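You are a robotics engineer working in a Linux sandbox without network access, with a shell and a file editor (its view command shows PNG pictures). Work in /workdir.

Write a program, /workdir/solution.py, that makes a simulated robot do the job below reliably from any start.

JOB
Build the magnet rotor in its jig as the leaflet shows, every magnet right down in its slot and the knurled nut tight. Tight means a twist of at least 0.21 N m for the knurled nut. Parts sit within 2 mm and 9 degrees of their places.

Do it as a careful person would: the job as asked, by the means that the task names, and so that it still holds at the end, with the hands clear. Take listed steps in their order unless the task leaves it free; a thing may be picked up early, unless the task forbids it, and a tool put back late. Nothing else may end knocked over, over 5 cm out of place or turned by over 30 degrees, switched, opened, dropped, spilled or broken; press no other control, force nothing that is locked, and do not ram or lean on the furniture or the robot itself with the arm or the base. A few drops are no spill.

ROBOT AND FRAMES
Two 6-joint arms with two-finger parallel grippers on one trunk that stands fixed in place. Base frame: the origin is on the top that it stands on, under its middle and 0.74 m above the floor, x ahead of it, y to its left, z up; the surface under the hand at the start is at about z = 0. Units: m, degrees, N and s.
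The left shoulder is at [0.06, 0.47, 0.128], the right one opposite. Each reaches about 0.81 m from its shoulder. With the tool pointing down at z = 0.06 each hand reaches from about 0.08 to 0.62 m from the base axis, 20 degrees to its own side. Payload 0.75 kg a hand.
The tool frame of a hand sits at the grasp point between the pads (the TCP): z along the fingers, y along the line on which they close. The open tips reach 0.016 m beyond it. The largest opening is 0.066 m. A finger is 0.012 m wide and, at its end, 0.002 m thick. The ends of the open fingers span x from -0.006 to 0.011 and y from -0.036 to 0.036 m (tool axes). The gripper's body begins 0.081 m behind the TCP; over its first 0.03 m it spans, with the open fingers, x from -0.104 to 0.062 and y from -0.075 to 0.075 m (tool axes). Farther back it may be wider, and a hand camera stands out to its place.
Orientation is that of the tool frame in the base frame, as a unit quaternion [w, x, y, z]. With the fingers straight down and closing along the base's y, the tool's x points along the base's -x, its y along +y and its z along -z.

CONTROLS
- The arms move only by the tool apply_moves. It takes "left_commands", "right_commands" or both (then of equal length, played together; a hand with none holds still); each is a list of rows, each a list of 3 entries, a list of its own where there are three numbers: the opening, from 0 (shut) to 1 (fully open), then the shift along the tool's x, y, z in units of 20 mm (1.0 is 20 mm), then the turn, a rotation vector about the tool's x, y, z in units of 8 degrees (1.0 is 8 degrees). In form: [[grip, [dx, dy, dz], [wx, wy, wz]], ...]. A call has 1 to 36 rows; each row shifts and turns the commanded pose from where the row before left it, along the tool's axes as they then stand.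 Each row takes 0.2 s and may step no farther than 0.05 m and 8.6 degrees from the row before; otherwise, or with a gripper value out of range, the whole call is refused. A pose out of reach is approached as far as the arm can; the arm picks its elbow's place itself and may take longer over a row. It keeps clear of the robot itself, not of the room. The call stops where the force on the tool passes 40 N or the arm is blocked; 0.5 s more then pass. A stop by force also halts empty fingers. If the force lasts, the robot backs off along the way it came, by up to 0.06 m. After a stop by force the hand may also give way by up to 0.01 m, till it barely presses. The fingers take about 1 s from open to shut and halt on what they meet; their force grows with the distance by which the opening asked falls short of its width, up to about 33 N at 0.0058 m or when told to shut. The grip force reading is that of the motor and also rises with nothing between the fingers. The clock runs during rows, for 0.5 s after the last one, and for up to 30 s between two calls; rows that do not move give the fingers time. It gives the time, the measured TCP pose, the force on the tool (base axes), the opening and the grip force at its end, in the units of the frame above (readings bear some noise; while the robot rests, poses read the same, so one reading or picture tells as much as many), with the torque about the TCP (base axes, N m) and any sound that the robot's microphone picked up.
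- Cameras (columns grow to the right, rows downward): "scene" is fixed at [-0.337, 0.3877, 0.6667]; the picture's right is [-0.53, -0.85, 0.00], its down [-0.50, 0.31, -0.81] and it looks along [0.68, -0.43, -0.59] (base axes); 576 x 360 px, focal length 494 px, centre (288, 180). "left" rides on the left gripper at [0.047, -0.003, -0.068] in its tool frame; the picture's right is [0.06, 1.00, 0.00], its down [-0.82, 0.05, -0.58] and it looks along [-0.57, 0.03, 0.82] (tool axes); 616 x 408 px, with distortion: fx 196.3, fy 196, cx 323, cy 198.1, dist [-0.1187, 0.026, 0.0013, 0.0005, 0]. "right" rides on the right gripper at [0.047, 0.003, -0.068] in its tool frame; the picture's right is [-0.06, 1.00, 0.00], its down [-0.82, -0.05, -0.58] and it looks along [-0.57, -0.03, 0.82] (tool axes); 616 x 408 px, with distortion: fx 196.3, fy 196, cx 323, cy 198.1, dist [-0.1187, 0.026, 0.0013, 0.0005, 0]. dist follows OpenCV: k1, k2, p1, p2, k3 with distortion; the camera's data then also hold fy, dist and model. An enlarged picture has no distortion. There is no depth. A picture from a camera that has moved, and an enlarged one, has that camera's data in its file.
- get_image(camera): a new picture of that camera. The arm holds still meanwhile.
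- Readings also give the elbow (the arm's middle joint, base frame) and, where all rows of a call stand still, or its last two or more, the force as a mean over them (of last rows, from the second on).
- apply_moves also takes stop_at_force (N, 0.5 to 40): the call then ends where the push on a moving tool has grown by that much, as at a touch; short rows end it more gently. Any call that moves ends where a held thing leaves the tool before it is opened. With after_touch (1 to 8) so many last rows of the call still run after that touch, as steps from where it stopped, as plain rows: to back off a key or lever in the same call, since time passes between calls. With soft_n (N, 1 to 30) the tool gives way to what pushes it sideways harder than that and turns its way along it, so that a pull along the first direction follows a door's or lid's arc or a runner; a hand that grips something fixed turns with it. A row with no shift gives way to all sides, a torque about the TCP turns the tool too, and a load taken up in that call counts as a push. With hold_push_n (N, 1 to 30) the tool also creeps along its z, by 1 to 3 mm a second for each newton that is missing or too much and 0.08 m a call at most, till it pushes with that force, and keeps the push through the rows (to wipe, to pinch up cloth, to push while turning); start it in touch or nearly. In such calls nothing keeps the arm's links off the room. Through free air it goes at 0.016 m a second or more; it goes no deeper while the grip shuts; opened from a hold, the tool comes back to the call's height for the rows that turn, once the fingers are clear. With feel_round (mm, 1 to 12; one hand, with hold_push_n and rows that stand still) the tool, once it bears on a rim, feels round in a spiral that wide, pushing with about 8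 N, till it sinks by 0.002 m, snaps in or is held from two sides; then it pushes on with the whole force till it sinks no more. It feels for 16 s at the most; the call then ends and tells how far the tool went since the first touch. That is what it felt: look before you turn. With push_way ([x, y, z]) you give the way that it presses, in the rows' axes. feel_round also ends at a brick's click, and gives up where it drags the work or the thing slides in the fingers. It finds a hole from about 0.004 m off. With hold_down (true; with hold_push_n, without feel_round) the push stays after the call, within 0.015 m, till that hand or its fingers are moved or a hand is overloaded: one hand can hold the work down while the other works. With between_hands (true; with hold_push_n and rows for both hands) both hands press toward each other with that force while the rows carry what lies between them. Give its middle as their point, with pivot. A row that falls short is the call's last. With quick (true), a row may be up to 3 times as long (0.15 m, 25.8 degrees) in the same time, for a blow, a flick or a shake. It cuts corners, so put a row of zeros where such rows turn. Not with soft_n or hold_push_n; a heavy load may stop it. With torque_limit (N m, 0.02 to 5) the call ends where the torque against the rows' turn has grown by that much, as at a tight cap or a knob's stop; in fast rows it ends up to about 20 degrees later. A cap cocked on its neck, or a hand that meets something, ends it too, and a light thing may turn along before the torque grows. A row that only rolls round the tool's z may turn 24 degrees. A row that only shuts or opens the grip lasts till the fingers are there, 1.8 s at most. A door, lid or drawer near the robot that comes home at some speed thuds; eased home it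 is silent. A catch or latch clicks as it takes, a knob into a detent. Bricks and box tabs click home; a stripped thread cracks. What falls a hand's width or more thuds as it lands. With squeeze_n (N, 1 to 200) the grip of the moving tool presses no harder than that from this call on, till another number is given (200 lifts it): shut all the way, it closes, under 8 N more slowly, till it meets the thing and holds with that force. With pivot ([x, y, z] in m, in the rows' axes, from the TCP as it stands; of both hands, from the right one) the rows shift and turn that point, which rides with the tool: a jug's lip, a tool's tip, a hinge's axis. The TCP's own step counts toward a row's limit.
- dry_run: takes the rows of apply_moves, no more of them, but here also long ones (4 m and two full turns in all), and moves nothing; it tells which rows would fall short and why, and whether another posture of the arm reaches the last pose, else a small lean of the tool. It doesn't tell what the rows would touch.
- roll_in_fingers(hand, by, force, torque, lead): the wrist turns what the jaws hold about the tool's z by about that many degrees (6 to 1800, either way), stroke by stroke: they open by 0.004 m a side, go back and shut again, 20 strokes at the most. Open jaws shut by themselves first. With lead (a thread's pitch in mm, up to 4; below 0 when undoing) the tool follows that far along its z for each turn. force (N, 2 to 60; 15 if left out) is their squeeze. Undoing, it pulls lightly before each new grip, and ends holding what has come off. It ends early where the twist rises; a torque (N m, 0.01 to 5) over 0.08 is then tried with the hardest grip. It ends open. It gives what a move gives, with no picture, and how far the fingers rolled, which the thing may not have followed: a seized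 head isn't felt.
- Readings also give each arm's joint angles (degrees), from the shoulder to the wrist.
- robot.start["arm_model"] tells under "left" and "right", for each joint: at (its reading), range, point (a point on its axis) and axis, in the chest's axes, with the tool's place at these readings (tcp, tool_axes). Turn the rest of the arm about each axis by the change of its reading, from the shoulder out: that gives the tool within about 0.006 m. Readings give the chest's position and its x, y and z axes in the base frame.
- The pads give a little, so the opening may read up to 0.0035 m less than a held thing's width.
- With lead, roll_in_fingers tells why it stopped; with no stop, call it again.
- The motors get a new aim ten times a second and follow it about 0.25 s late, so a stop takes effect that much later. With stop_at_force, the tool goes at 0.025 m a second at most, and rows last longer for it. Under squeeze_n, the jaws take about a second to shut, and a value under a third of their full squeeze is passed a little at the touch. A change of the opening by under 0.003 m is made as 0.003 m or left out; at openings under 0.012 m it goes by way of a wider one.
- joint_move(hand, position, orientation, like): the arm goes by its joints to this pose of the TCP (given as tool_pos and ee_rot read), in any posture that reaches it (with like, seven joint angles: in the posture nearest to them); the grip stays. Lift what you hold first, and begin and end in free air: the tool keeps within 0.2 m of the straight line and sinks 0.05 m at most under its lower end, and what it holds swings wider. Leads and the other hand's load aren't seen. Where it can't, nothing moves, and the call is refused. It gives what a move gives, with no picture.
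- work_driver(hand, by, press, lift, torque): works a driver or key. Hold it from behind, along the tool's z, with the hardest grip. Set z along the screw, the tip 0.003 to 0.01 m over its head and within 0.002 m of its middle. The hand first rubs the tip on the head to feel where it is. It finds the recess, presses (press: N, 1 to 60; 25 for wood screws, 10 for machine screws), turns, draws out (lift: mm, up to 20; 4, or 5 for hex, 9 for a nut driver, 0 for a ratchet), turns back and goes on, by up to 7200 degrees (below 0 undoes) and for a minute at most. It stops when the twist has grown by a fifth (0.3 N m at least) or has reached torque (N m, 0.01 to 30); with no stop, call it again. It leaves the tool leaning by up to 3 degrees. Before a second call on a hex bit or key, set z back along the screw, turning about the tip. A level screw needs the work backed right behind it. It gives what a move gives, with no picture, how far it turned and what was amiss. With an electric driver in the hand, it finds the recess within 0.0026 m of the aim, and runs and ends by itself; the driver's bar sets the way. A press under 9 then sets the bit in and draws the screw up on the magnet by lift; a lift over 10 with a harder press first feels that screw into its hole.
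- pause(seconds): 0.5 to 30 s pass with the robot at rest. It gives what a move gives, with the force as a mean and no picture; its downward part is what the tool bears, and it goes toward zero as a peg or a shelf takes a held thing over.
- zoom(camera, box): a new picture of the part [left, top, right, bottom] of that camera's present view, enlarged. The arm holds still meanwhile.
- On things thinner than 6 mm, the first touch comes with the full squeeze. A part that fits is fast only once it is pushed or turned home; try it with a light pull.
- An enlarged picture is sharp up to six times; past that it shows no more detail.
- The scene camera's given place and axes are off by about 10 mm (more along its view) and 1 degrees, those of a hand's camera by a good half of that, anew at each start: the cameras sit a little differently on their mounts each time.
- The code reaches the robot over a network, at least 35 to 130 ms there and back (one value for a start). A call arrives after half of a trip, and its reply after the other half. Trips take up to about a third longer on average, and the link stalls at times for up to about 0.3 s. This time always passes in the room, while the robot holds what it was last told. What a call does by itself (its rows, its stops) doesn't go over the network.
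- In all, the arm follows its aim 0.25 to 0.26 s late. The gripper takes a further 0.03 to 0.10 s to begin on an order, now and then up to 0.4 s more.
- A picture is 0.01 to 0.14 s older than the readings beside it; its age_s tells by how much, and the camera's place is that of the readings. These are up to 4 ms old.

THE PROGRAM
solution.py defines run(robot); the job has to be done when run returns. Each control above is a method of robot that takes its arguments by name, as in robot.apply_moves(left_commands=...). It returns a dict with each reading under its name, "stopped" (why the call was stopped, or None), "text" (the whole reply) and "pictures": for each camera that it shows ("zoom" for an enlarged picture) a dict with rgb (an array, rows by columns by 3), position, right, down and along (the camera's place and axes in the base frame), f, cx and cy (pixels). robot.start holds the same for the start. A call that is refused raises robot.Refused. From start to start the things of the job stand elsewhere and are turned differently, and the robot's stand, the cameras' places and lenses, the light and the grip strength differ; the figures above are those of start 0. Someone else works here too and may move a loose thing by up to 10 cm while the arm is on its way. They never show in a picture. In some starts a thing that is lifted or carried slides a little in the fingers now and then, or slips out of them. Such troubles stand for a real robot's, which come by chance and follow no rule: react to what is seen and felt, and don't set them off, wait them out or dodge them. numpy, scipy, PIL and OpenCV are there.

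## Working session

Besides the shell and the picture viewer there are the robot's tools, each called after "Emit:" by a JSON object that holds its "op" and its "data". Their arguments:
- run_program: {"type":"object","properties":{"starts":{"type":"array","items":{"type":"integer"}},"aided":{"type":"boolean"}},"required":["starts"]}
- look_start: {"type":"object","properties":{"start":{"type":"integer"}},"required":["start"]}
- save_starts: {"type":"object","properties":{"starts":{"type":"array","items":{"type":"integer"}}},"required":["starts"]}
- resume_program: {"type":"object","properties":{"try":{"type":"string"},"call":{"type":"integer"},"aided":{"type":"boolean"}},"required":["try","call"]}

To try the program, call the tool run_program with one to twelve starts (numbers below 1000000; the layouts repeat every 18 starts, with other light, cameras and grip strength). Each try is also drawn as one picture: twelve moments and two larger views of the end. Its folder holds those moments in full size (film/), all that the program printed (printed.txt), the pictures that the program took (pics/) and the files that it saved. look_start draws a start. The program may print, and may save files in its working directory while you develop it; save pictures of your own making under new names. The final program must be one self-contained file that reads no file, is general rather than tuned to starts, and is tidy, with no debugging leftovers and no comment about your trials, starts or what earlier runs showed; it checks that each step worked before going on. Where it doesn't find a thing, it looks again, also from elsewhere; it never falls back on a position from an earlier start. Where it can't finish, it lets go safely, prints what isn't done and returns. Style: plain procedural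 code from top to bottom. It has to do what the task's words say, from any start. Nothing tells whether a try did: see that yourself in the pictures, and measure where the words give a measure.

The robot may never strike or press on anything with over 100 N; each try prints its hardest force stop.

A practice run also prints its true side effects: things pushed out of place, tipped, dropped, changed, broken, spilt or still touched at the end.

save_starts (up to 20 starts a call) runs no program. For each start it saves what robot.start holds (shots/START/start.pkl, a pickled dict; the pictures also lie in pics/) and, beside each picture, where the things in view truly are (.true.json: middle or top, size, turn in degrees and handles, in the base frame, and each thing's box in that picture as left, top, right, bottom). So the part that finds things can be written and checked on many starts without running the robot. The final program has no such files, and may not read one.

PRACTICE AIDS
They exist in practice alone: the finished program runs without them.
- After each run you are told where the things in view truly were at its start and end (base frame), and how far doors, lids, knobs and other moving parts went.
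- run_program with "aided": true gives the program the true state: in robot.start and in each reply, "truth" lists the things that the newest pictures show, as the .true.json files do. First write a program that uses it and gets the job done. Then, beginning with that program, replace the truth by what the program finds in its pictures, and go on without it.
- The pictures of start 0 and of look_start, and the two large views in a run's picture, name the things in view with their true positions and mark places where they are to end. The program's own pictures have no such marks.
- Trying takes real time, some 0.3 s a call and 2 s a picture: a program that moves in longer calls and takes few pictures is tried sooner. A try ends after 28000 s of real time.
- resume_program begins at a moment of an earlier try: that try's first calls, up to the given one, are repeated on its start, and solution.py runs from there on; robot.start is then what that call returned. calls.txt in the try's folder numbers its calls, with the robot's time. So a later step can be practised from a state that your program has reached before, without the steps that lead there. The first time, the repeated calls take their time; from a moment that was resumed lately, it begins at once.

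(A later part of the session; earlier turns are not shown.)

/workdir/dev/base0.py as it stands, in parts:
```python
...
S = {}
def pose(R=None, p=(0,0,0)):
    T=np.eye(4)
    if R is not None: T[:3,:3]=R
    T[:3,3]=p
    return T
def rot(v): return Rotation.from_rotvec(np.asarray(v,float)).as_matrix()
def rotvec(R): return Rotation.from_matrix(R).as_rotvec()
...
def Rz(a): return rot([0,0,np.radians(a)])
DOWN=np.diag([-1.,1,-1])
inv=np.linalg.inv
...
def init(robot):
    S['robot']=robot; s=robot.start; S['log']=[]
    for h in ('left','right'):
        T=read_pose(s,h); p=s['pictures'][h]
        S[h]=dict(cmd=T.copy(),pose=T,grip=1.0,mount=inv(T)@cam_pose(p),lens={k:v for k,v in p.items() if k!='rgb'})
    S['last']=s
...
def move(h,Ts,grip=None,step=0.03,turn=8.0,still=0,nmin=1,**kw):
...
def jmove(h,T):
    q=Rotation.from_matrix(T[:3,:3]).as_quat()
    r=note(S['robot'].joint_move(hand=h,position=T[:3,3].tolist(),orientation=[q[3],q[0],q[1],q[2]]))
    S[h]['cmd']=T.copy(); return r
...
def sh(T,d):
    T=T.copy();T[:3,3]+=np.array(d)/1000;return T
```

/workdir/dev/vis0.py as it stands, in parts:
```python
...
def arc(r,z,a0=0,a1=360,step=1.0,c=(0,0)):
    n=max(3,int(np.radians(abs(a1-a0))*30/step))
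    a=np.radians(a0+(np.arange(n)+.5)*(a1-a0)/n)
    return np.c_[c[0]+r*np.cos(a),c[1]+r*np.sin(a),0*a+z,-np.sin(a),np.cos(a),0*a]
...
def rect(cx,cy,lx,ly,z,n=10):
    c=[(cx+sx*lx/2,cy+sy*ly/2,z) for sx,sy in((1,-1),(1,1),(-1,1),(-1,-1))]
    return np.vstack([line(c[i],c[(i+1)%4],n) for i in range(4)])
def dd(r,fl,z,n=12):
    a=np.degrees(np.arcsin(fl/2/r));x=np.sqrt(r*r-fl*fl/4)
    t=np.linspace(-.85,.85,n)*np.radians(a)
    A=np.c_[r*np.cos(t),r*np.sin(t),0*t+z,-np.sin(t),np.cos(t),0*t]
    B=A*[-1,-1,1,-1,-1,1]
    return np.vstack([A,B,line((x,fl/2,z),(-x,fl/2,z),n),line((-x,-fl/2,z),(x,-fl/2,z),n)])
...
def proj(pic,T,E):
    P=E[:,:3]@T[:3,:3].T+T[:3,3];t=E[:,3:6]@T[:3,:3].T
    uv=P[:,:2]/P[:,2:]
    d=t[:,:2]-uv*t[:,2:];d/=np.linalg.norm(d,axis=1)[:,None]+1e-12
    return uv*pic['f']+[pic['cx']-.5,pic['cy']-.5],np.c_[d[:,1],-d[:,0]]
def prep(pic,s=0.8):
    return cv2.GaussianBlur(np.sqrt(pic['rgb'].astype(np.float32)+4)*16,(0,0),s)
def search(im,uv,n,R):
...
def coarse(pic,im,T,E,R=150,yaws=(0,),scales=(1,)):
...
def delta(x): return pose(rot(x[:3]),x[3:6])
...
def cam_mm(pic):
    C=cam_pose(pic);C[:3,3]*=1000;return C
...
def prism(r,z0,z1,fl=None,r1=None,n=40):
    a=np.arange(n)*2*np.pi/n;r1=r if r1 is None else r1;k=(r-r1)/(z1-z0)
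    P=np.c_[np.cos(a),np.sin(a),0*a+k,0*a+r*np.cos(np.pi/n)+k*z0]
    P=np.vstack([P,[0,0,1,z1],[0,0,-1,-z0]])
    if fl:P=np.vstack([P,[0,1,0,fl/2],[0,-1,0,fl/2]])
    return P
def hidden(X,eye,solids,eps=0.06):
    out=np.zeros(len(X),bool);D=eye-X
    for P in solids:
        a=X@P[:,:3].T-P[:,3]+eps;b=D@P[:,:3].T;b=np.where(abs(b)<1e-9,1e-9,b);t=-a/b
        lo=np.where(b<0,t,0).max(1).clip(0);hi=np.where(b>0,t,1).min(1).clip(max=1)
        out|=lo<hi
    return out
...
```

View /workdir/m1.png

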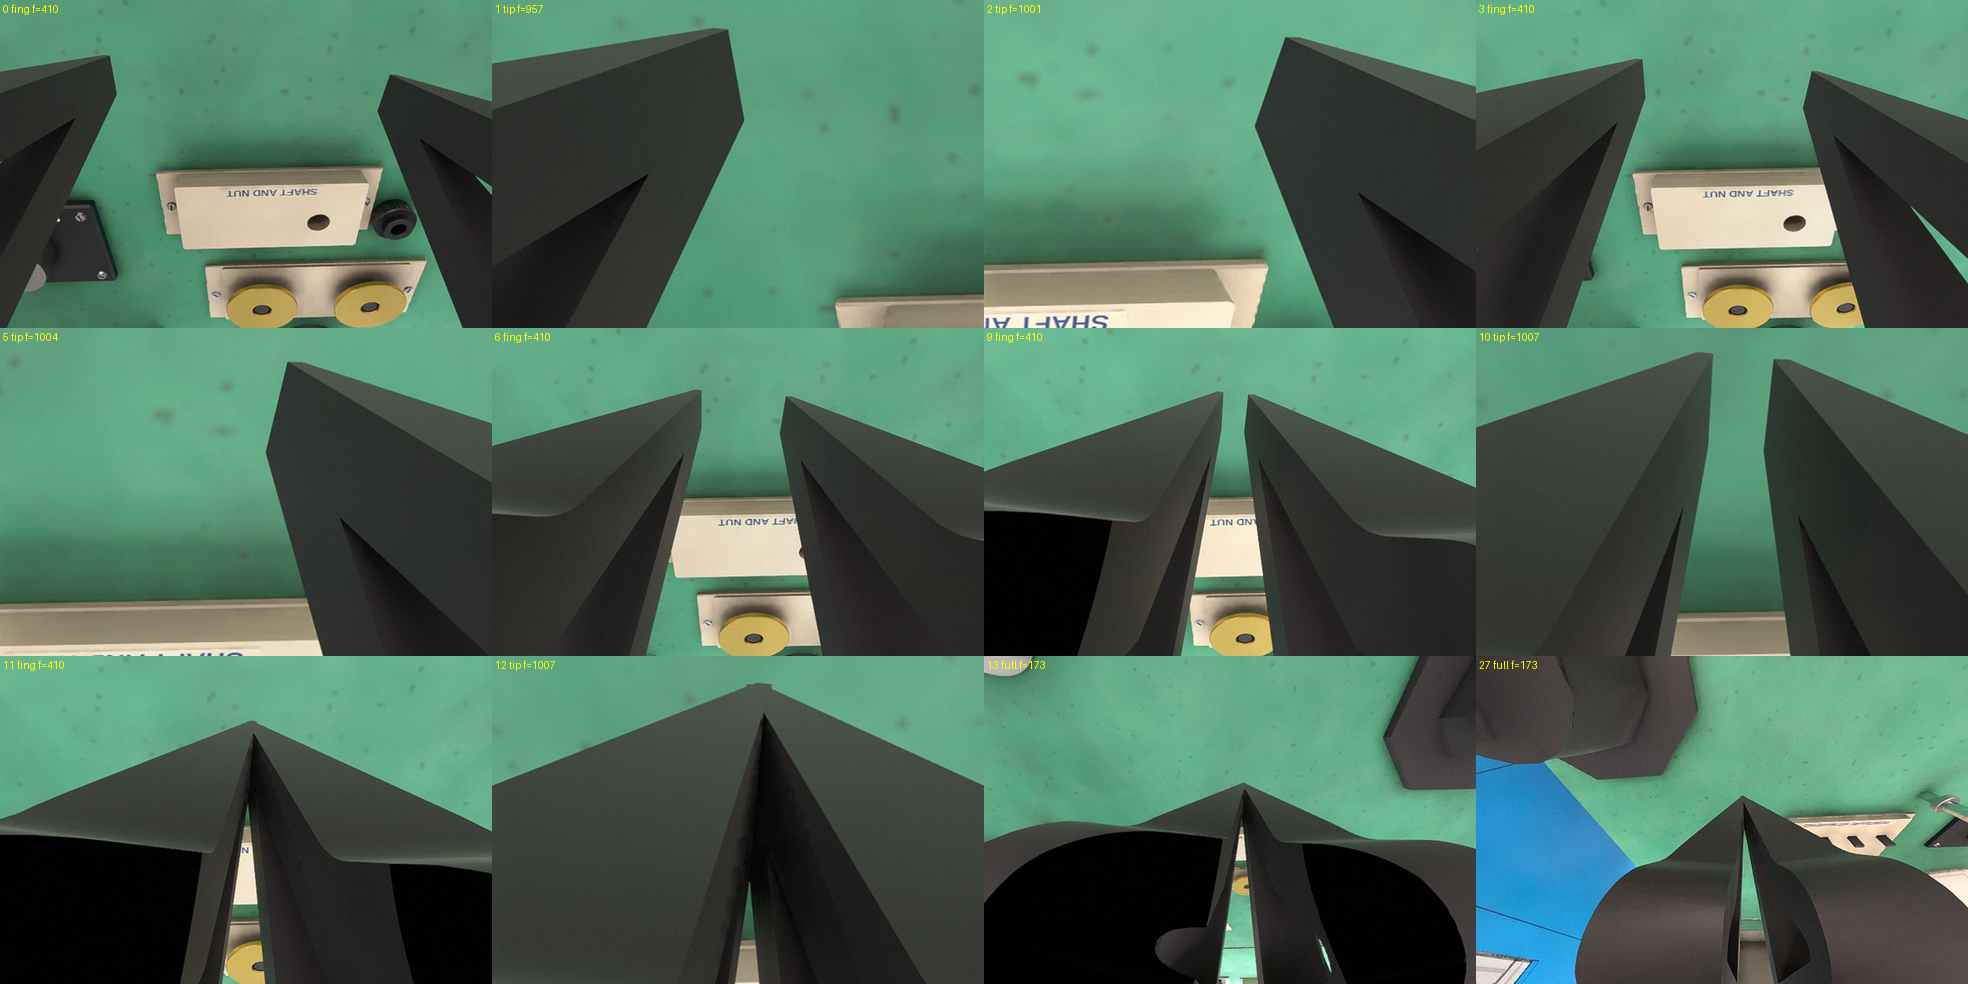

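View /workdir/m2.png

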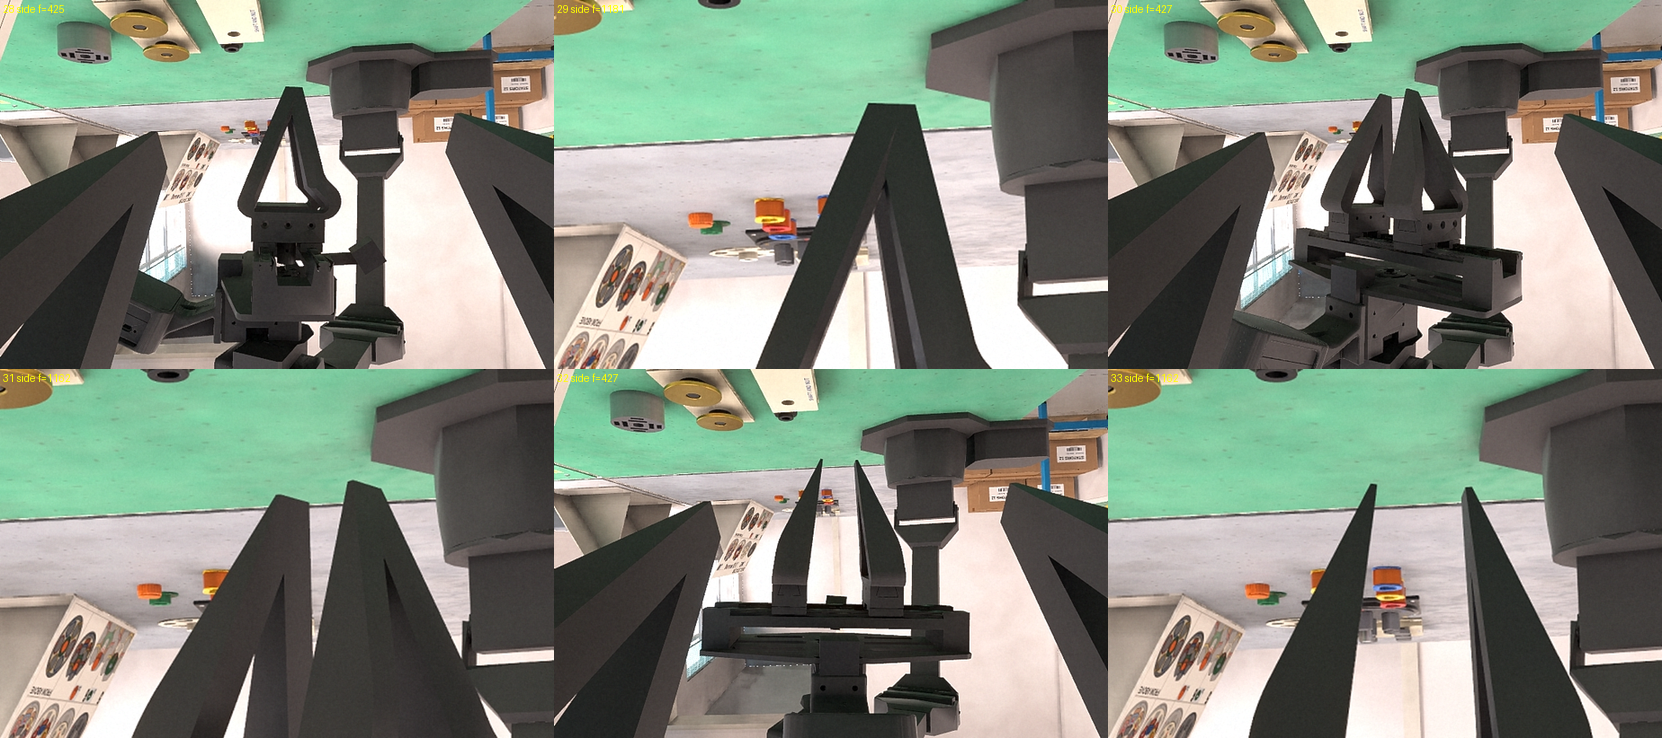

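```bash
cd /workdir; cat >> dev/vis0.py <<'EOF'
def fit(pic,im,T,model,solids,Rs=(8,5,3,2,2),prior=1.0):
    for R in Rs:
        eye=inv(T)[:3,3];E=model(eye);E=E[~hidden(E[:,:3],eye,solids)]
        uv,n=proj(pic,T,E);off,ok,b=search(im,uv,n,R)
        X=E[ok,:3];P=X@T[:3,:3].T+T[:3,3];n=n[ok]
        g=np.c_[n,-(n*P[:,:2]).sum(1)/P[:,2]]*pic['f']/P[:,2:]@T[:3,:3]
        J=np.c_[np.cross(X,g),g];r=-off[ok];x=np.zeros(6)
        for it in range(6):
            e=r+J@x;w=1/(1+(e/(R/5))**2);x=-np.linalg.solve(J.T@(J*w[:,None])+np.diag([prior**2]*3+[1e-3]*3),J.T@(w*r))
        T=T@delta(x)
    return T,np.median(abs(e))
_jig=np.vstack([arc(21,28,step=2),dd(7.16,9.2,28),rect(0,0,110,80,6.3,25),rect(0,-32,62.1,9.2,8.3)])
JIG=(lambda eye:_jig,[prism(21,8,28)])
def chain(model):
    return np.array(model['point'])[[0,1,3,4,5,6]]*1000,np.array(model['axis'])[[0,1,3,4,5,6]],np.radians(np.array(model['at'])[[0,1,3,4,5,6]]),pose(np.array(model['tool_axes']).T,np.array(model['tcp'])*1000)
def fk(ch,q,jac=False):
    P,A,q0,M=ch;T=pose(None,[0,0,128]);ax=[];pt=[]
    for p,a,d in zip(P,A,q-q0):
        a=a/np.linalg.norm(a);ax.append(T[:3,:3]@a);pt.append(T[:3,:3]@p+T[:3,3]);R=rot(a*d);T=T@pose(R,p-R@p)
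    T=T@M
    if jac:
        ax=np.array(ax);return T,np.vstack([ax.T,np.cross(ax,T[:3,3]-np.array(pt)).T])
    return T
def ik(ch,T,q):
    for i in range(8):
        F,J=fk(ch,q,True);q=q+np.linalg.solve(J,np.r_[rotvec(T[:3,:3]@F[:3,:3].T),T[:3,3]-F[:3,3]])
    return q
def mm(T):
    T=T.copy();T[:3,3]*=1000;return T
def joints(e): return np.radians(np.array(e['read'][e['h']+'_joint angles'])[[0,1,3,4,5,6]])
EOF
cat > dev/an2.py <<'EOF'
from vis0 import *
np.set_printoptions(linewidth=200,suppress=True,formatter={'float':'{:7.2f}'.format})
D=pickle.load(open('../runs/005_start0/log.pkl','rb'));L=[e for e in D['log'] if e['tag']=='m']
ch=chain(D['arm_model']['left']);M=mm(D['left']['mount'])
for e in D['log'][:34:6]+L[:1]:
    F=fk(chain(D['arm_model'][e['h']]),joints(e));print('fk err',F[:3,3]-e['pose'][:3,3]*1000,np.degrees(rotvec(F[:3,:3]@e['pose'][:3,:3].T)))
W=pose(Rz(-90),[290,50,0]);T=None
for i,e in enumerate(L):
    p=e['pic'];im=prep(p)
    T=coarse(p,im,inv(cam_mm(p))@W if T is None else inv(cam_mm(p))@Cp@T,JIG[0](0)[:140],scales=(.9,.94,.98,1) if T is None else (1,),R=120 if T is None else 30)
    T,r=fit(p,im,T,*JIG,Rs=(10,8,5,3,2,2));Cp=cam_mm(p)
    true=W@inv(T)@inv(M);rd=cam_mm(p)@inv(M)
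    q=ik(ch,rd,joints(e));qc=ik(ch,mm(e['cmd']),q);qt=ik(ch,true,q)
    if i==0:q0=q;t0=true;d0=qt-q;r0=rd;print('true-read',true[:3,3]-rd[:3,3],np.degrees(d0))
    print('%2d %.2f'%(i,r),'cmd-q',np.degrees(qc-q),'q',np.degrees(q-q0),'true-q',np.degrees(qt-q-d0),(true[:3,3]-t0[:3,3])-(rd[:3,3]-r0[:3,3]))
EOF
cd dev; time python3 an2.py
```

```text
fk err [   0.14    0.08    0.21] [  -0.07   -0.02    0.04]
fk err [   0.16    0.23    0.12] [  -0.06    0.01    0.07]
fk err [   0.27   -0.09    0.40] [  -0.15   -0.01    0.07]
fk err [  -0.30   -0.11    0.26] [   0.06   -0.03    0.00]
fk err [  -0.20   -0.01    0.26] [   0.06    0.08    0.00]
fk err [   0.22   -0.35   -0.67] [  -0.16   -0.06    0.08]
fk err [  -0.08    0.19   -0.40] [   0.04   -0.05   -0.08]
true-read [  13.89    4.04   -8.17] [  -3.16    1.67   -1.09    3.69    0.28   -8.41]
 0 0.06 cmd-q [  -0.16   -0.44    0.32    0.05   -0.52   -0.32] q [   0.00    0.00    0.00    0.00    0.00    0.00] true-q [   0.00    0.00    0.00    0.00    0.00    0.00] [   0.00    0.00    0.00]
 1 0.06 cmd-q [  -0.05   -0.37    0.04    0.03   -0.38   -0.16] q [  -0.26    0.07    0.04    0.01   -0.05   -0.32] true-q [   0.07    0.02   -0.01   -0.02    0.00    0.09] [  -0.50   -0.21   -0.15]
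 2 0.06 cmd-q [  -0.07   -0.28   -0.15    0.05   -0.32   -0.16] q [  -0.40    0.13   -0.00   -0.01   -0.02   -0.48] true-q [   0.08   -0.01    0.07   -0.01   -0.04    0.11] [  -0.64   -0.05   -0.23]
 3 0.06 cmd-q [  -0.17   -0.26   -0.42    0.06   -0.22   -0.26] q [  -0.46    0.25    0.03   -0.01   -0.02   -0.53] true-q [   0.05    0.02    0.02    0.01   -0.03    0.07] [  -0.48   -0.10   -0.29]
 4 0.06 cmd-q [  -0.12   -0.26   -0.68    0.05   -0.10   -0.20] q [  -0.67    0.39    0.05   -0.00   -0.05   -0.75] true-q [   0.07    0.04   -0.04   -0.02    0.00    0.11] [  -0.49   -0.22   -0.17]
 5 0.06 cmd-q [   0.06   -0.40   -0.34    0.05   -0.32   -0.03] q [  -0.69    0.39   -0.05   -0.00    0.08   -0.76] true-q [   0.05    0.07   -0.08    0.00    0.02    0.08] [  -0.32   -0.22   -0.20]
 6 0.06 cmd-q [   0.13   -0.58   -0.06    0.04   -0.43    0.13] q [  -0.60    0.43   -0.09    0.01    0.09   -0.77] true-q [   0.08    0.04   -0.05   -0.02    0.02    0.10] [  -0.51   -0.27   -0.06]
 7 0.06 cmd-q [   0.08   -0.77    0.25    0.05   -0.58    0.08] q [  -0.39    0.48   -0.17   -0.00    0.15   -0.55] true-q [   0.06   -0.01    0.05   -0.01   -0.05    0.09] [  -0.52   -0.05   -0.20]
 8 0.05 cmd-q [   0.05   -0.88    0.36    0.06   -0.59    0.04] q [  -0.20    0.44   -0.05   -0.01    0.07   -0.36] true-q [   0.06    0.03   -0.03    0.01    0.02    0.09] [  -0.49   -0.22   -0.12]
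 9 0.06 cmd-q [   0.13   -1.06    0.54    0.03   -0.67    0.13] q [  -0.13    0.48    0.01    0.02    0.05   -0.30] true-q [   0.07   -0.01    0.08   -0.04   -0.05    0.11] [  -0.60   -0.02   -0.29]
10 0.06 cmd-q [   0.06   -1.17    0.37    0.05   -0.53    0.06] q [   0.10    0.45    0.41   -0.01   -0.18   -0.06] true-q [   0.04    0.02   -0.07   -0.01    0.05    0.07] [  -0.28   -0.25    0.19]
11 0.07 cmd-q [   0.11   -1.33    0.40    0.07   -0.54    0.09] q [   0.20    0.48    0.61   -0.02   -0.26    0.06] true-q [   0.02   -0.01    0.07    0.00   -0.06    0.04] [  -0.35   -0.02   -0.22]
12 0.06 cmd-q [   0.10   -1.46    0.37    0.06   -0.50    0.06] q [   0.38    0.47    0.86   -0.02   -0.39    0.25] true-q [   0.03   -0.01    0.00    0.01   -0.00    0.03] [  -0.39   -0.22    0.06]
13 0.06 cmd-q [  -0.06   -1.31    0.11    0.06   -0.40   -0.10] q [   0.38    0.46    0.90   -0.01   -0.39    0.25] true-q [   0.03   -0.00    0.01   -0.00   -0.00    0.04] [  -0.42   -0.15   -0.03]
14 0.07 cmd-q [  -0.16   -1.17   -0.13    0.06   -0.31   -0.25] q [   0.32    0.45    0.91   -0.01   -0.40    0.24] true-q [   0.03   -0.00    0.02   -0.00    0.00    0.05] [  -0.46   -0.14   -0.06]
15 0.07 cmd-q [  -0.15   -1.02   -0.32    0.05   -0.27   -0.26] q [   0.15    0.44    0.87    0.00   -0.35    0.10] true-q [   0.03    0.01    0.04   -0.02   -0.04    0.05] [  -0.42   -0.09   -0.29]
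16 0.06 cmd-q [  -0.13   -0.90   -0.45    0.04   -0.19   -0.23] q [  -0.02    0.46    0.77    0.01   -0.34   -0.09] true-q [   0.04    0.01    0.03   -0.02   -0.03    0.09] [  -0.42   -0.07   -0.21]
17 0.06 cmd-q [  -0.10   -1.13   -0.06    0.05   -0.31   -0.20] q [  -0.15    0.44    0.80    0.00   -0.39   -0.21] true-q [   0.06    0.04   -0.06   -0.01    0.04    0.10] [  -0.54   -0.31   -0.03]
18 0.07 cmd-q [  -0.08   -1.38    0.37    0.04   -0.53   -0.16] q [  -0.25    0.44    0.79    0.00   -0.33   -0.33] true-q [   0.07    0.05   -0.00   -0.02   -0.01    0.13] [  -0.67   -0.22   -0.35]
19 0.06 cmd-q [  -0.03   -1.63    0.23    0.04   -0.47   -0.13] q [  -0.39    0.43    1.35    0.00   -0.55   -0.46] true-q [   0.06    0.04    0.01   -0.03   -0.02    0.09] [  -0.70   -0.13   -0.37]
20 0.07 cmd-q [  -0.02   -1.87    0.37    0.06   -0.56   -0.11] q [  -0.48    0.42    1.63   -0.01   -0.63   -0.56] true-q [   0.05    0.05   -0.04   -0.02    0.02    0.08] [  -0.68   -0.18   -0.24]
21 0.07 cmd-q [   0.07   -1.61   -0.07    0.05   -0.39   -0.02] q [  -0.49    0.41    1.65   -0.01   -0.63   -0.57] true-q [   0.05    0.05   -0.03   -0.01    0.01    0.07] [  -0.66   -0.18   -0.22]
22 0.07 cmd-q [   0.16   -1.35   -0.47    0.05   -0.22    0.07] q [  -0.49    0.41    1.63   -0.00   -0.64   -0.57] true-q [   0.05    0.04   -0.02   -0.02    0.01    0.09] [  -0.70   -0.15   -0.23]
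23 0.06 cmd-q [   0.12   -1.07   -0.83    0.04   -0.06    0.13] q [  -0.37    0.38    1.58    0.01   -0.63   -0.54] true-q [   0.04    0.07   -0.04   -0.03    0.01    0.08] [  -0.50   -0.15   -0.32]
24 0.07 cmd-q [   0.04   -0.86   -0.79    0.05    0.07    0.02] q [  -0.19    0.43    1.11   -0.00   -0.59   -0.34] true-q [   0.04    0.01    0.02   -0.01   -0.01    0.05] [  -0.55   -0.03   -0.13]
25 0.06 cmd-q [   0.06   -0.59   -0.72    0.04   -0.08    0.06] q [  -0.13    0.41    0.61    0.01   -0.27   -0.29] true-q [   0.04    0.03    0.00    0.00   -0.01    0.07] [  -0.48   -0.14   -0.27]
26 0.06 cmd-q [   0.06   -0.37   -0.65    0.06   -0.06    0.06] q [  -0.05    0.45    0.11   -0.01   -0.13   -0.21] true-q [   0.04   -0.01    0.05    0.02   -0.03    0.08] [  -0.45   -0.02   -0.14]
27 0.06 cmd-q [   0.03   -0.21   -0.71    0.05   -0.06    0.01] q [   0.07    0.55   -0.26   -0.00    0.05   -0.08] true-q [   0.05   -0.01    0.04   -0.00   -0.03    0.09] [  -0.43   -0.09   -0.18]
28 0.06 cmd-q [   0.04   -0.39   -0.40    0.06   -0.23    0.01] q [   0.14    0.99   -1.01   -0.01    0.39    0.00] true-q [   0.05   -0.01    0.07    0.02   -0.06    0.08] [  -0.39   -0.04   -0.32]
29 0.06 cmd-q [  -0.05   -0.66    0.06    0.06   -0.41   -0.08] q [   0.15    1.00   -1.03   -0.01    0.40    0.01] true-q [   0.05   -0.02    0.07    0.02   -0.07    0.08] [  -0.38   -0.03   -0.30]
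30 0.07 cmd-q [  -0.09   -0.93    0.19    0.04   -0.55   -0.11] q [   0.10    1.01   -0.73    0.01    0.36   -0.04] true-q [   0.09   -0.01    0.04   -0.01   -0.03    0.13] [  -0.70   -0.18   -0.22]
31 0.06 cmd-q [  -0.20   -1.16    0.25    0.03   -0.63   -0.24] q [   0.13    0.98   -0.36    0.02    0.27    0.00] true-q [   0.04    0.01    0.02   -0.04   -0.03    0.09] [  -0.26   -0.05   -0.23]
32 0.07 cmd-q [  -0.21   -1.45    0.25    0.06   -0.65   -0.31] q [   0.06    1.02    0.06   -0.01    0.13   -0.01] true-q [   0.06   -0.02    0.03   -0.00   -0.00    0.10] [  -0.61   -0.07   -0.00]
33 0.07 cmd-q [  -0.14   -1.48   -0.16    0.05   -0.38   -0.23] q [  -0.02    0.96    0.32   -0.01    0.10   -0.09] true-q [   0.05    0.03   -0.01   -0.01    0.02    0.10] [  -0.53   -0.08   -0.21]
34 0.06 cmd-q [  -0.11   -1.55   -0.35    0.05   -0.11   -0.20] q [  -0.05    0.95    0.35   -0.01    0.08   -0.12] true-q [   0.04    0.02   -0.01   -0.02    0.03    0.09] [  -0.49   -0.02   -0.10]
35 0.06 cmd-q [  -0.11   -1.62   -0.50    0.05    0.10   -0.20] q [  -0.05    0.94    0.33   -0.00    0.11   -0.12] true-q [   0.04    0.01    0.01   -0.02    0.01    0.09] [  -0.48    0.01   -0.15]
36 0.06 cmd-q [  -0.09   -1.70   -0.59    0.06   -0.06   -0.21] q [  -0.06    0.94    0.26   -0.01    0.51   -0.11] true-q [   0.05   -0.01    0.07   -0.03   -0.04    0.09] [  -0.67    0.05   -0.27]
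37 0.06 cmd-q [  -0.09   -1.61   -0.38    0.06   -0.32   -0.21] q [  -0.07    0.93    0.21   -0.01    0.53   -0.11] true-q [   0.05   -0.02    0.08   -0.03   -0.04    0.09] [  -0.70    0.08   -0.30]
38 0.06 cmd-q [  -0.08   -1.52   -0.21    0.06   -0.52   -0.21] q [  -0.07    0.92    0.20   -0.01    0.48   -0.12] true-q [   0.05   -0.01    0.06   -0.01   -0.02    0.07] [  -0.70    0.02   -0.25]
39 0.06 cmd-q [  -0.07   -1.45   -0.05    0.03   -0.55   -0.20] q [  -0.09    0.93    0.21    0.02    0.27   -0.13] true-q [   0.06   -0.03    0.06   -0.03    0.01    0.08] [  -0.73    0.10   -0.07]
40 0.07 cmd-q [  -0.08   -1.29    0.03    0.06   -0.54   -0.19] q [  -0.08    0.86    0.29   -0.01    0.02   -0.13] true-q [   0.05    0.04   -0.02    0.00   -0.01    0.08] [  -0.48   -0.19   -0.29]
41 0.06 cmd-q [  -0.06   -1.21    0.14    0.06   -0.57   -0.19] q [  -0.10    0.86    0.33   -0.01   -0.19   -0.14] true-q [   0.06    0.04   -0.05    0.01    0.03    0.09] [  -0.53   -0.27   -0.14]
42 0.07 cmd-q [  -0.05   -1.15    0.05    0.04   -0.39   -0.18] q [  -0.10    0.88    0.58    0.00   -0.61   -0.14] true-q [   0.06    0.02   -0.02   -0.00    0.01    0.07] [  -0.53   -0.14   -0.14]
43 0.07 cmd-q [  -0.05   -1.06    0.16    0.04   -0.61   -0.17] q [  -0.11    0.88    0.62    0.01   -0.64   -0.15] true-q [   0.07    0.03   -0.04   -0.01    0.03    0.10] [  -0.55   -0.17   -0.10]
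44 0.05 cmd-q [  -0.04   -0.96    0.06    0.05   -0.48   -0.16] q [  -0.12    0.87    0.88    0.00   -1.01   -0.16] true-q [   0.07    0.04   -0.02   -0.01   -0.00    0.11] [  -0.58   -0.21   -0.28]
45 0.07 cmd-q [  -0.04   -1.04   -0.14    0.05   -0.22   -0.16] q [  -0.12    0.87    0.92    0.00   -1.03   -0.16] true-q [   0.06    0.04   -0.04   -0.01    0.00    0.09] [  -0.48   -0.19   -0.23]
46 0.07 cmd-q [  -0.04   -1.13   -0.29    0.04   -0.09   -0.15] q [  -0.12    0.86    0.92    0.01   -0.92   -0.17] true-q [   0.06    0.05   -0.03   -0.01    0.00    0.09] [  -0.49   -0.17   -0.29]
47 0.07 cmd-q [  -0.05   -1.24   -0.43    0.06    0.07   -0.17] q [  -0.11    0.88    0.91   -0.01   -0.83   -0.15] true-q [   0.04    0.02   -0.01   -0.00    0.03    0.08] [  -0.50   -0.02   -0.12]
48 0.06 cmd-q [  -0.06   -1.31   -0.52    0.06   -0.18   -0.19] q [  -0.10    0.87    0.84   -0.01   -0.34   -0.13] true-q [   0.03    0.01    0.06   -0.01   -0.05    0.06] [  -0.48    0.09   -0.36]
49 0.07 cmd-q [   0.10   -0.90   -1.18   -0.09    0.60    0.04] q [  -0.12    0.88    0.80   -0.20   -0.24   -0.13] true-q [   0.04   -0.02    0.06   -0.02   -0.04    0.08] [  -0.63    0.06   -0.21]
50 0.06 cmd-q [   0.11   -0.46   -1.14   -0.06    0.29    0.02] q [   0.01    0.87    0.07   -0.58    0.97    0.11] true-q [   0.05   -0.04    0.09   -0.07   -0.07    0.12] [  -0.67    0.15   -0.27]
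51 0.06 cmd-q [   0.12   -0.01   -1.22    0.05    0.56    0.03] q [   0.14    0.85   -0.55   -1.02    1.59    0.32] true-q [   0.01   -0.02    0.04   -0.07   -0.06    0.09] [  -0.25    0.19   -0.26]
52 0.05 cmd-q [  -0.02   -0.49   -0.43    0.14   -0.11   -0.18] q [   0.14    0.89   -0.64   -0.78    1.36    0.32] true-q [   0.06   -0.05    0.11   -0.05   -0.08    0.14] [  -0.74    0.12   -0.29]
53 0.06 cmd-q [  -0.12   -0.90    0.18    0.19   -0.64   -0.31] q [   0.11    0.89   -0.55   -0.48    1.01    0.22] true-q [   0.06   -0.03    0.11   -0.04   -0.09    0.12] [  -0.67    0.08   -0.43]
54 0.06 cmd-q [  -0.09   -1.35    0.29    0.05   -0.40   -0.28] q [  -0.06    0.91    0.03   -0.00   -0.13   -0.05] true-q [   0.05   -0.03    0.09    0.00   -0.05    0.08] [  -0.55    0.11   -0.26]
55 0.07 cmd-q [  -0.16   -1.75    0.40    0.39   -0.68   -0.46] q [  -0.13    0.90    0.61    0.01   -0.73   -0.10] true-q [   0.05   -0.00    0.03    0.03   -0.01    0.06] [  -0.60    0.00   -0.16]
56 0.06 cmd-q [  -0.16   -2.09    0.10    0.29   -0.31   -0.38] q [  -0.28    0.83    1.59    0.47   -1.99   -0.44] true-q [   0.07    0.09   -0.10    0.05    0.05    0.06] [  -0.54   -0.42   -0.18]
57 0.07 cmd-q [  -0.08   -2.28   -0.11    0.15   -0.04   -0.24] q [  -0.50    0.62    2.49    0.97   -3.15   -0.84] true-q [   0.08    0.09   -0.10    0.09    0.09    0.05] [  -0.71   -0.46   -0.08]
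58 0.07 cmd-q [   0.06   -1.79   -0.87   -0.21    0.60    0.04] q [  -0.50    0.53    2.57    0.97   -2.90   -0.85] true-q [   0.09    0.12   -0.13    0.04    0.03    0.08] [  -0.54   -0.73   -0.19]
59 0.07 cmd-q [   0.19   -1.43   -0.82   -0.28    0.19    0.23] q [  -0.48    0.58    1.83    0.68   -1.60   -0.80] true-q [   0.05    0.04    0.05    0.01   -0.02    0.06] [  -0.68   -0.04   -0.38]
60 0.06 cmd-q [   0.21   -0.98   -0.74   -0.14    0.31    0.25] q [  -0.37    0.54    1.06    0.19   -0.83   -0.57] true-q [   0.05    0.04   -0.04    0.01    0.03    0.07] [  -0.56   -0.17   -0.14]
61 0.07 cmd-q [  -0.07   -0.74   -0.85    0.24    0.44   -0.19] q [  -0.34    0.53    0.79    0.44   -0.47   -0.56] true-q [   0.04    0.05   -0.00   -0.02    0.02    0.07] [  -0.41   -0.05   -0.27]
62 0.06 cmd-q [  -0.11   -0.52   -0.55    0.18    0.10   -0.16] q [  -0.55    0.55    0.11    1.13    0.36   -1.00] true-q [   0.10    0.02    0.03   -0.02    0.02    0.12] [  -0.85   -0.29   -0.10]
63 0.06 cmd-q [  -0.09   -0.25   -0.81    0.23    0.30   -0.22] q [  -0.83    0.52   -0.02    1.70    0.66   -1.35] true-q [   0.13    0.07    0.05   -0.03   -0.03    0.12] [  -0.97   -0.53   -0.45]
64 0.06 cmd-q [   0.15   -0.55   -0.31   -0.05   -0.28    0.09] q [  -0.82    0.58   -0.14    1.36    0.74   -1.26] true-q [   0.09    0.03    0.05   -0.04    0.00    0.11] [  -0.81   -0.20   -0.24]
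65 0.06 cmd-q [   0.19   -0.79    0.04   -0.02   -0.47    0.17] q [  -0.61    0.58   -0.10    0.70    0.43   -0.91] true-q [   0.09    0.03   -0.00   -0.04    0.02    0.12] [  -0.65   -0.22   -0.14]
66 0.06 cmd-q [   0.37   -1.07    0.28   -0.40   -0.37    0.52] q [  -0.53    0.64    0.03    0.45   -0.15   -0.84] true-q [   0.08   -0.00    0.06   -0.00   -0.02    0.11] [  -0.74   -0.05   -0.19]
67 0.06 cmd-q [   0.22   -1.27    0.04   -0.28   -0.18    0.34] q [  -0.12    0.60    0.65   -0.32   -0.83   -0.22] true-q [   0.04    0.02   -0.07    0.01    0.04    0.06] [  -0.32   -0.13    0.04]
68 0.06 cmd-q [   0.09   -1.51    0.22    0.07   -0.42    0.13] q [   0.27    0.63    0.85   -1.31   -1.07    0.43] true-q [  -0.00   -0.02    0.04    0.01   -0.07    0.04] [  -0.18    0.27   -0.32]
69 0.06 cmd-q [   0.15   -1.68    0.28   -0.10   -0.39    0.28] q [   0.47    0.58    1.17   -1.79   -1.58    0.74] true-q [  -0.01    0.01   -0.04    0.02   -0.02    0.03] [  -0.06    0.20   -0.25]
70 0.06 cmd-q [  -0.11   -1.46   -0.21    0.31    0.01   -0.10] q [   0.47    0.58    1.28   -1.55   -1.50    0.66] true-q [  -0.01    0.00   -0.00    0.02   -0.07    0.04] [  -0.12    0.13   -0.35]
71 0.06 cmd-q [  -0.03   -1.20   -0.64    0.21    0.38    0.05] q [   0.14    0.54    1.33   -0.80   -1.39    0.07] true-q [   0.03    0.04   -0.04    0.01   -0.03    0.07] [  -0.26   -0.14   -0.28]
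72 0.07 cmd-q [  -0.16   -0.99   -0.47    0.23   -0.04   -0.09] q [   0.00    0.55    0.79   -0.18   -0.49   -0.23] true-q [   0.05    0.02    0.00   -0.02   -0.00    0.10] [  -0.54   -0.08   -0.24]
73 0.06 cmd-q [  -0.00   -1.01   -0.42   -0.05   -0.06    0.62] q [  -0.15    0.57    0.74    0.10   -0.47   -0.24] true-q [   0.06    0.01    0.03    0.00   -0.02    0.07] [  -0.65   -0.10   -0.20]
74 0.06 cmd-q [  -0.02   -1.03   -0.42    0.15   -0.05    0.38] q [  -0.13    0.59    0.74   -0.10   -0.48    0.70] true-q [   0.03   -0.05    0.08   -0.01   -0.05    0.08] [  -0.49    0.13   -0.03]
75 0.06 cmd-q [   0.00   -0.95   -0.46   -0.14   -0.03    0.54] q [  -0.16    0.51    0.78    0.19   -0.50    1.24] true-q [   0.05    0.02    0.04   -0.01   -0.04    0.08] [  -0.54   -0.07   -0.32]
76 0.06 cmd-q [  -0.00   -0.96   -0.42    0.07   -0.07   -0.15] q [  -0.15    0.52    0.74   -0.02   -0.45    1.23] true-q [   0.04    0.01    0.06   -0.01   -0.08    0.09] [  -0.48   -0.04   -0.42]
77 0.06 cmd-q [   0.00   -0.96   -0.44    0.07   -0.03   -0.26] q [  -0.16    0.52    0.76   -0.02   -0.49    0.64] true-q [   0.07    0.01    0.03   -0.05   -0.06    0.10] [  -0.49   -0.15   -0.25]
78 0.06 cmd-q [   0.01   -1.01   -0.35   -0.12   -0.06    0.13] q [  -0.17    0.57    0.67    0.17   -0.47   -0.45] true-q [   0.06    0.01    0.02   -0.00   -0.01    0.09] [  -0.63   -0.13   -0.20]
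79 0.07 cmd-q [   0.00   -1.00   -0.37    0.08   -0.01   -0.37] q [  -0.16    0.56    0.69   -0.03   -0.51   -0.65] true-q [   0.04    0.03   -0.03    0.00    0.04    0.07] [  -0.44   -0.07   -0.13]
80 0.06 cmd-q [   0.02   -0.99   -0.35   -0.17   -0.04   -0.05] q [  -0.17    0.55    0.66    0.22   -0.49   -1.67] true-q [   0.07    0.05   -0.03   -0.00    0.03    0.11] [  -0.61   -0.25   -0.27]
81 0.06 cmd-q [  -0.04   -0.99   -0.36    0.06   -0.02   -0.20] q [  -0.12    0.55    0.68   -0.01   -0.50   -2.22] true-q [   0.06    0.08   -0.10    0.02    0.04    0.07] [  -0.54   -0.45   -0.24]
82 0.06 cmd-q [  -0.04   -0.96   -0.36    0.04   -0.15    0.12] q [  -0.11    0.52    0.68    0.01   -0.37   -1.84] true-q [   0.07    0.09   -0.12   -0.01    0.04    0.10] [  -0.45   -0.50   -0.22]
83 0.06 cmd-q [  -0.05   -0.99   -0.32    0.01    0.14    0.43] q [  -0.11    0.55    0.64    0.03   -0.66   -1.45] true-q [   0.06    0.06   -0.07   -0.01    0.05    0.09] [  -0.46   -0.23   -0.21]
84 0.06 cmd-q [  -0.05   -0.98   -0.30    0.03   -0.15    0.57] q [  -0.11    0.54    0.62    0.01   -0.37   -0.89] true-q [   0.05    0.06   -0.02    0.03   -0.00    0.04] [  -0.52   -0.23   -0.37]
real	0m4.969s
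user	0m4.153s
sys	0m0.835s
```

```bash
cd /workdir
cat > dev/kin0.py <<'EOF'
def chain(model):
    return np.array(model['point'])[[0,1,3,4,5,6]],np.array(model['axis'])[[0,1,3,4,5,6]],np.radians(np.array(model['at'])[[0,1,3,4,5,6]]),pose(np.array(model['tool_axes']).T,np.array(model['tcp']))
def fk(ch,q,jac=False):
    P,A,q0,M=ch;T=pose(None,[0,0,.128]);ax=[];pt=[]
    for p,a,d in zip(P,A,q-q0):
        a=a/np.linalg.norm(a);ax.append(T[:3,:3]@a);pt.append(T[:3,:3]@p+T[:3,3]);R=rot(a*d);T=T@pose(R,p-R@p)
    T=T@M;u,_,v=np.linalg.svd(T[:3,:3]);T[:3,:3]=u@v
    if jac:
        ax=np.array(ax);return T,np.vstack([ax.T,np.cross(ax,T[:3,3]-np.array(pt)).T])
    return T
def ik(ch,T,q):
    for i in range(8):
        F,J=fk(ch,q,True);q=q+np.linalg.solve(J,np.r_[rotvec(T[:3,:3]@F[:3,:3].T),T[:3,3]-F[:3,3]])
    return q
def qread(h):
    q=np.radians(np.array(S['last'][h+'_joint angles'])[[0,1,3,4,5,6]])
    return np.degrees(ik(S[h]['ch'],S[h]['pose'],q))
def qcmd(h): return np.degrees(ik(S[h]['ch'],S[h]['cmd'],np.radians(qread(h))))
def qmove(h,qs): return move(h,[fk(S[h]['ch'],np.radians(q)) for q in qs],step=0.049,turn=8.5)
EOF
cat > dev/exp3.py <<'EOF'
def run(robot):
    np.set_printoptions(linewidth=200,suppress=True,formatter={'float':'{:6.2f}'.format})
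    init(robot);h='left'
    for k in('left','right'):S[k]['ch']=chain(robot.start['arm_model'][k])
    jmove('right',pose(DOWN,[0.2,-0.33,0.2]))
    T0=pose(DOWN,[0.29,0.05,0.115])
    jmove(h,sh(T0,[0,0,60]));move(h,T0,still=2)
    q0=qread(h);c0=q0+[0,-1.0,-0.2,0,0,0];qmove(h,[c0,c0]);q0=qread(h);p0=S[h]['pose'][:3,3].copy()
    def show(tag,j=None):
        print(tag,qread(h)-q0,(S[h]['pose'][:3,3]-p0)*1000)
    def pos(ax): return (S[h]['pose'][:3,3]-p0)@ax*1000
    _,J=fk(S[h]['ch'],np.radians(q0),True);E=np.eye(6)
    def ang(j):
        v=J[3:,j];return (S[h]['pose'][:3,3]-p0)@v/(v@v)*57.3
    t=time.time()
    for j,back,base in((4,1.6,.4),(3,0.9,.1),(0,0.5,.05),(2,2.0,.3)):
        for n in(1,4):
            out=[]
            for tg in(0,0,0.1,0.1,0.2,0.3,0.15,0.05):
                a=c0-E[j]*back;b=c0+E[j]*(tg+base)
                qmove(h,[a,a]+[a+(b-a)*(i+1)/n for i in range(n)]+[b]);out.append(ang(j)-tg)
            print('ramp joint',j,'rows',n,np.array(out),'mm/deg %.1f'%(np.linalg.norm(J[3:,j])*17.45));show('   ')
        qmove(h,[c0])
    print(time.time()-t)
    for j,Ps in((4,(.6,.7,.8,.9,1,1.1,1.2,1.4)),(3,(.15,.2,.3,.4,.5,.6)),(0,(.1,.15,.2,.3))):
        for sg in(1,-1):
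            out=[]
            for P in Ps:
                c=c0.copy();c[j]=qread(h)[j];qmove(h,[c]);a0=ang(j)
                qmove(h,[c+E[j]*P*sg,c]);out.append(ang(j)-a0)
            print('pulse joint',j,sg,np.array(Ps),np.array(out))
    for n in(3,8):
        for d in([0,0,0],[0,0,0],[0.5,0,0],[0.5,0,0],[1,0,0],[0,0.5,0],[0,1,0],[0,0,0]):
            T=sh(T0,d);move(h,[sh(T,[0,0,20])]*2+[sh(T,[0,0,20*(1-(i+1)/n)]) for i in range(n)]+[T]);print('vert',n,np.array(d,float),(S[h]['pose'][:3,3]-T[:3,3])*1000,qcmd(h)-qread(h))
    A=np.array([.35,0,1.3,.6,1.2,1.0])
    for d in([0,0,0],[0,0,0],[0.5,0,0],[0.5,0,0],[1,0,0],[0,0.5,0],[0,1,0],[0,0,0]):
        T=sh(T0,d);c=np.degrees(ik(S[h]['ch'],T,np.radians(c0)))
        qmove(h,[c+A*(1-i/14)*(-1)**i for i in range(14)]+[c]);print('dither',np.array(d,float),(S[h]['pose'][:3,3]-T[:3,3])*1000,qcmd(h)-qread(h))
    print(time.time()-t)
EOF
cat dev/base0.py dev/kin0.py dev/exp3.py > solution.py
```

```text
(no output)
```

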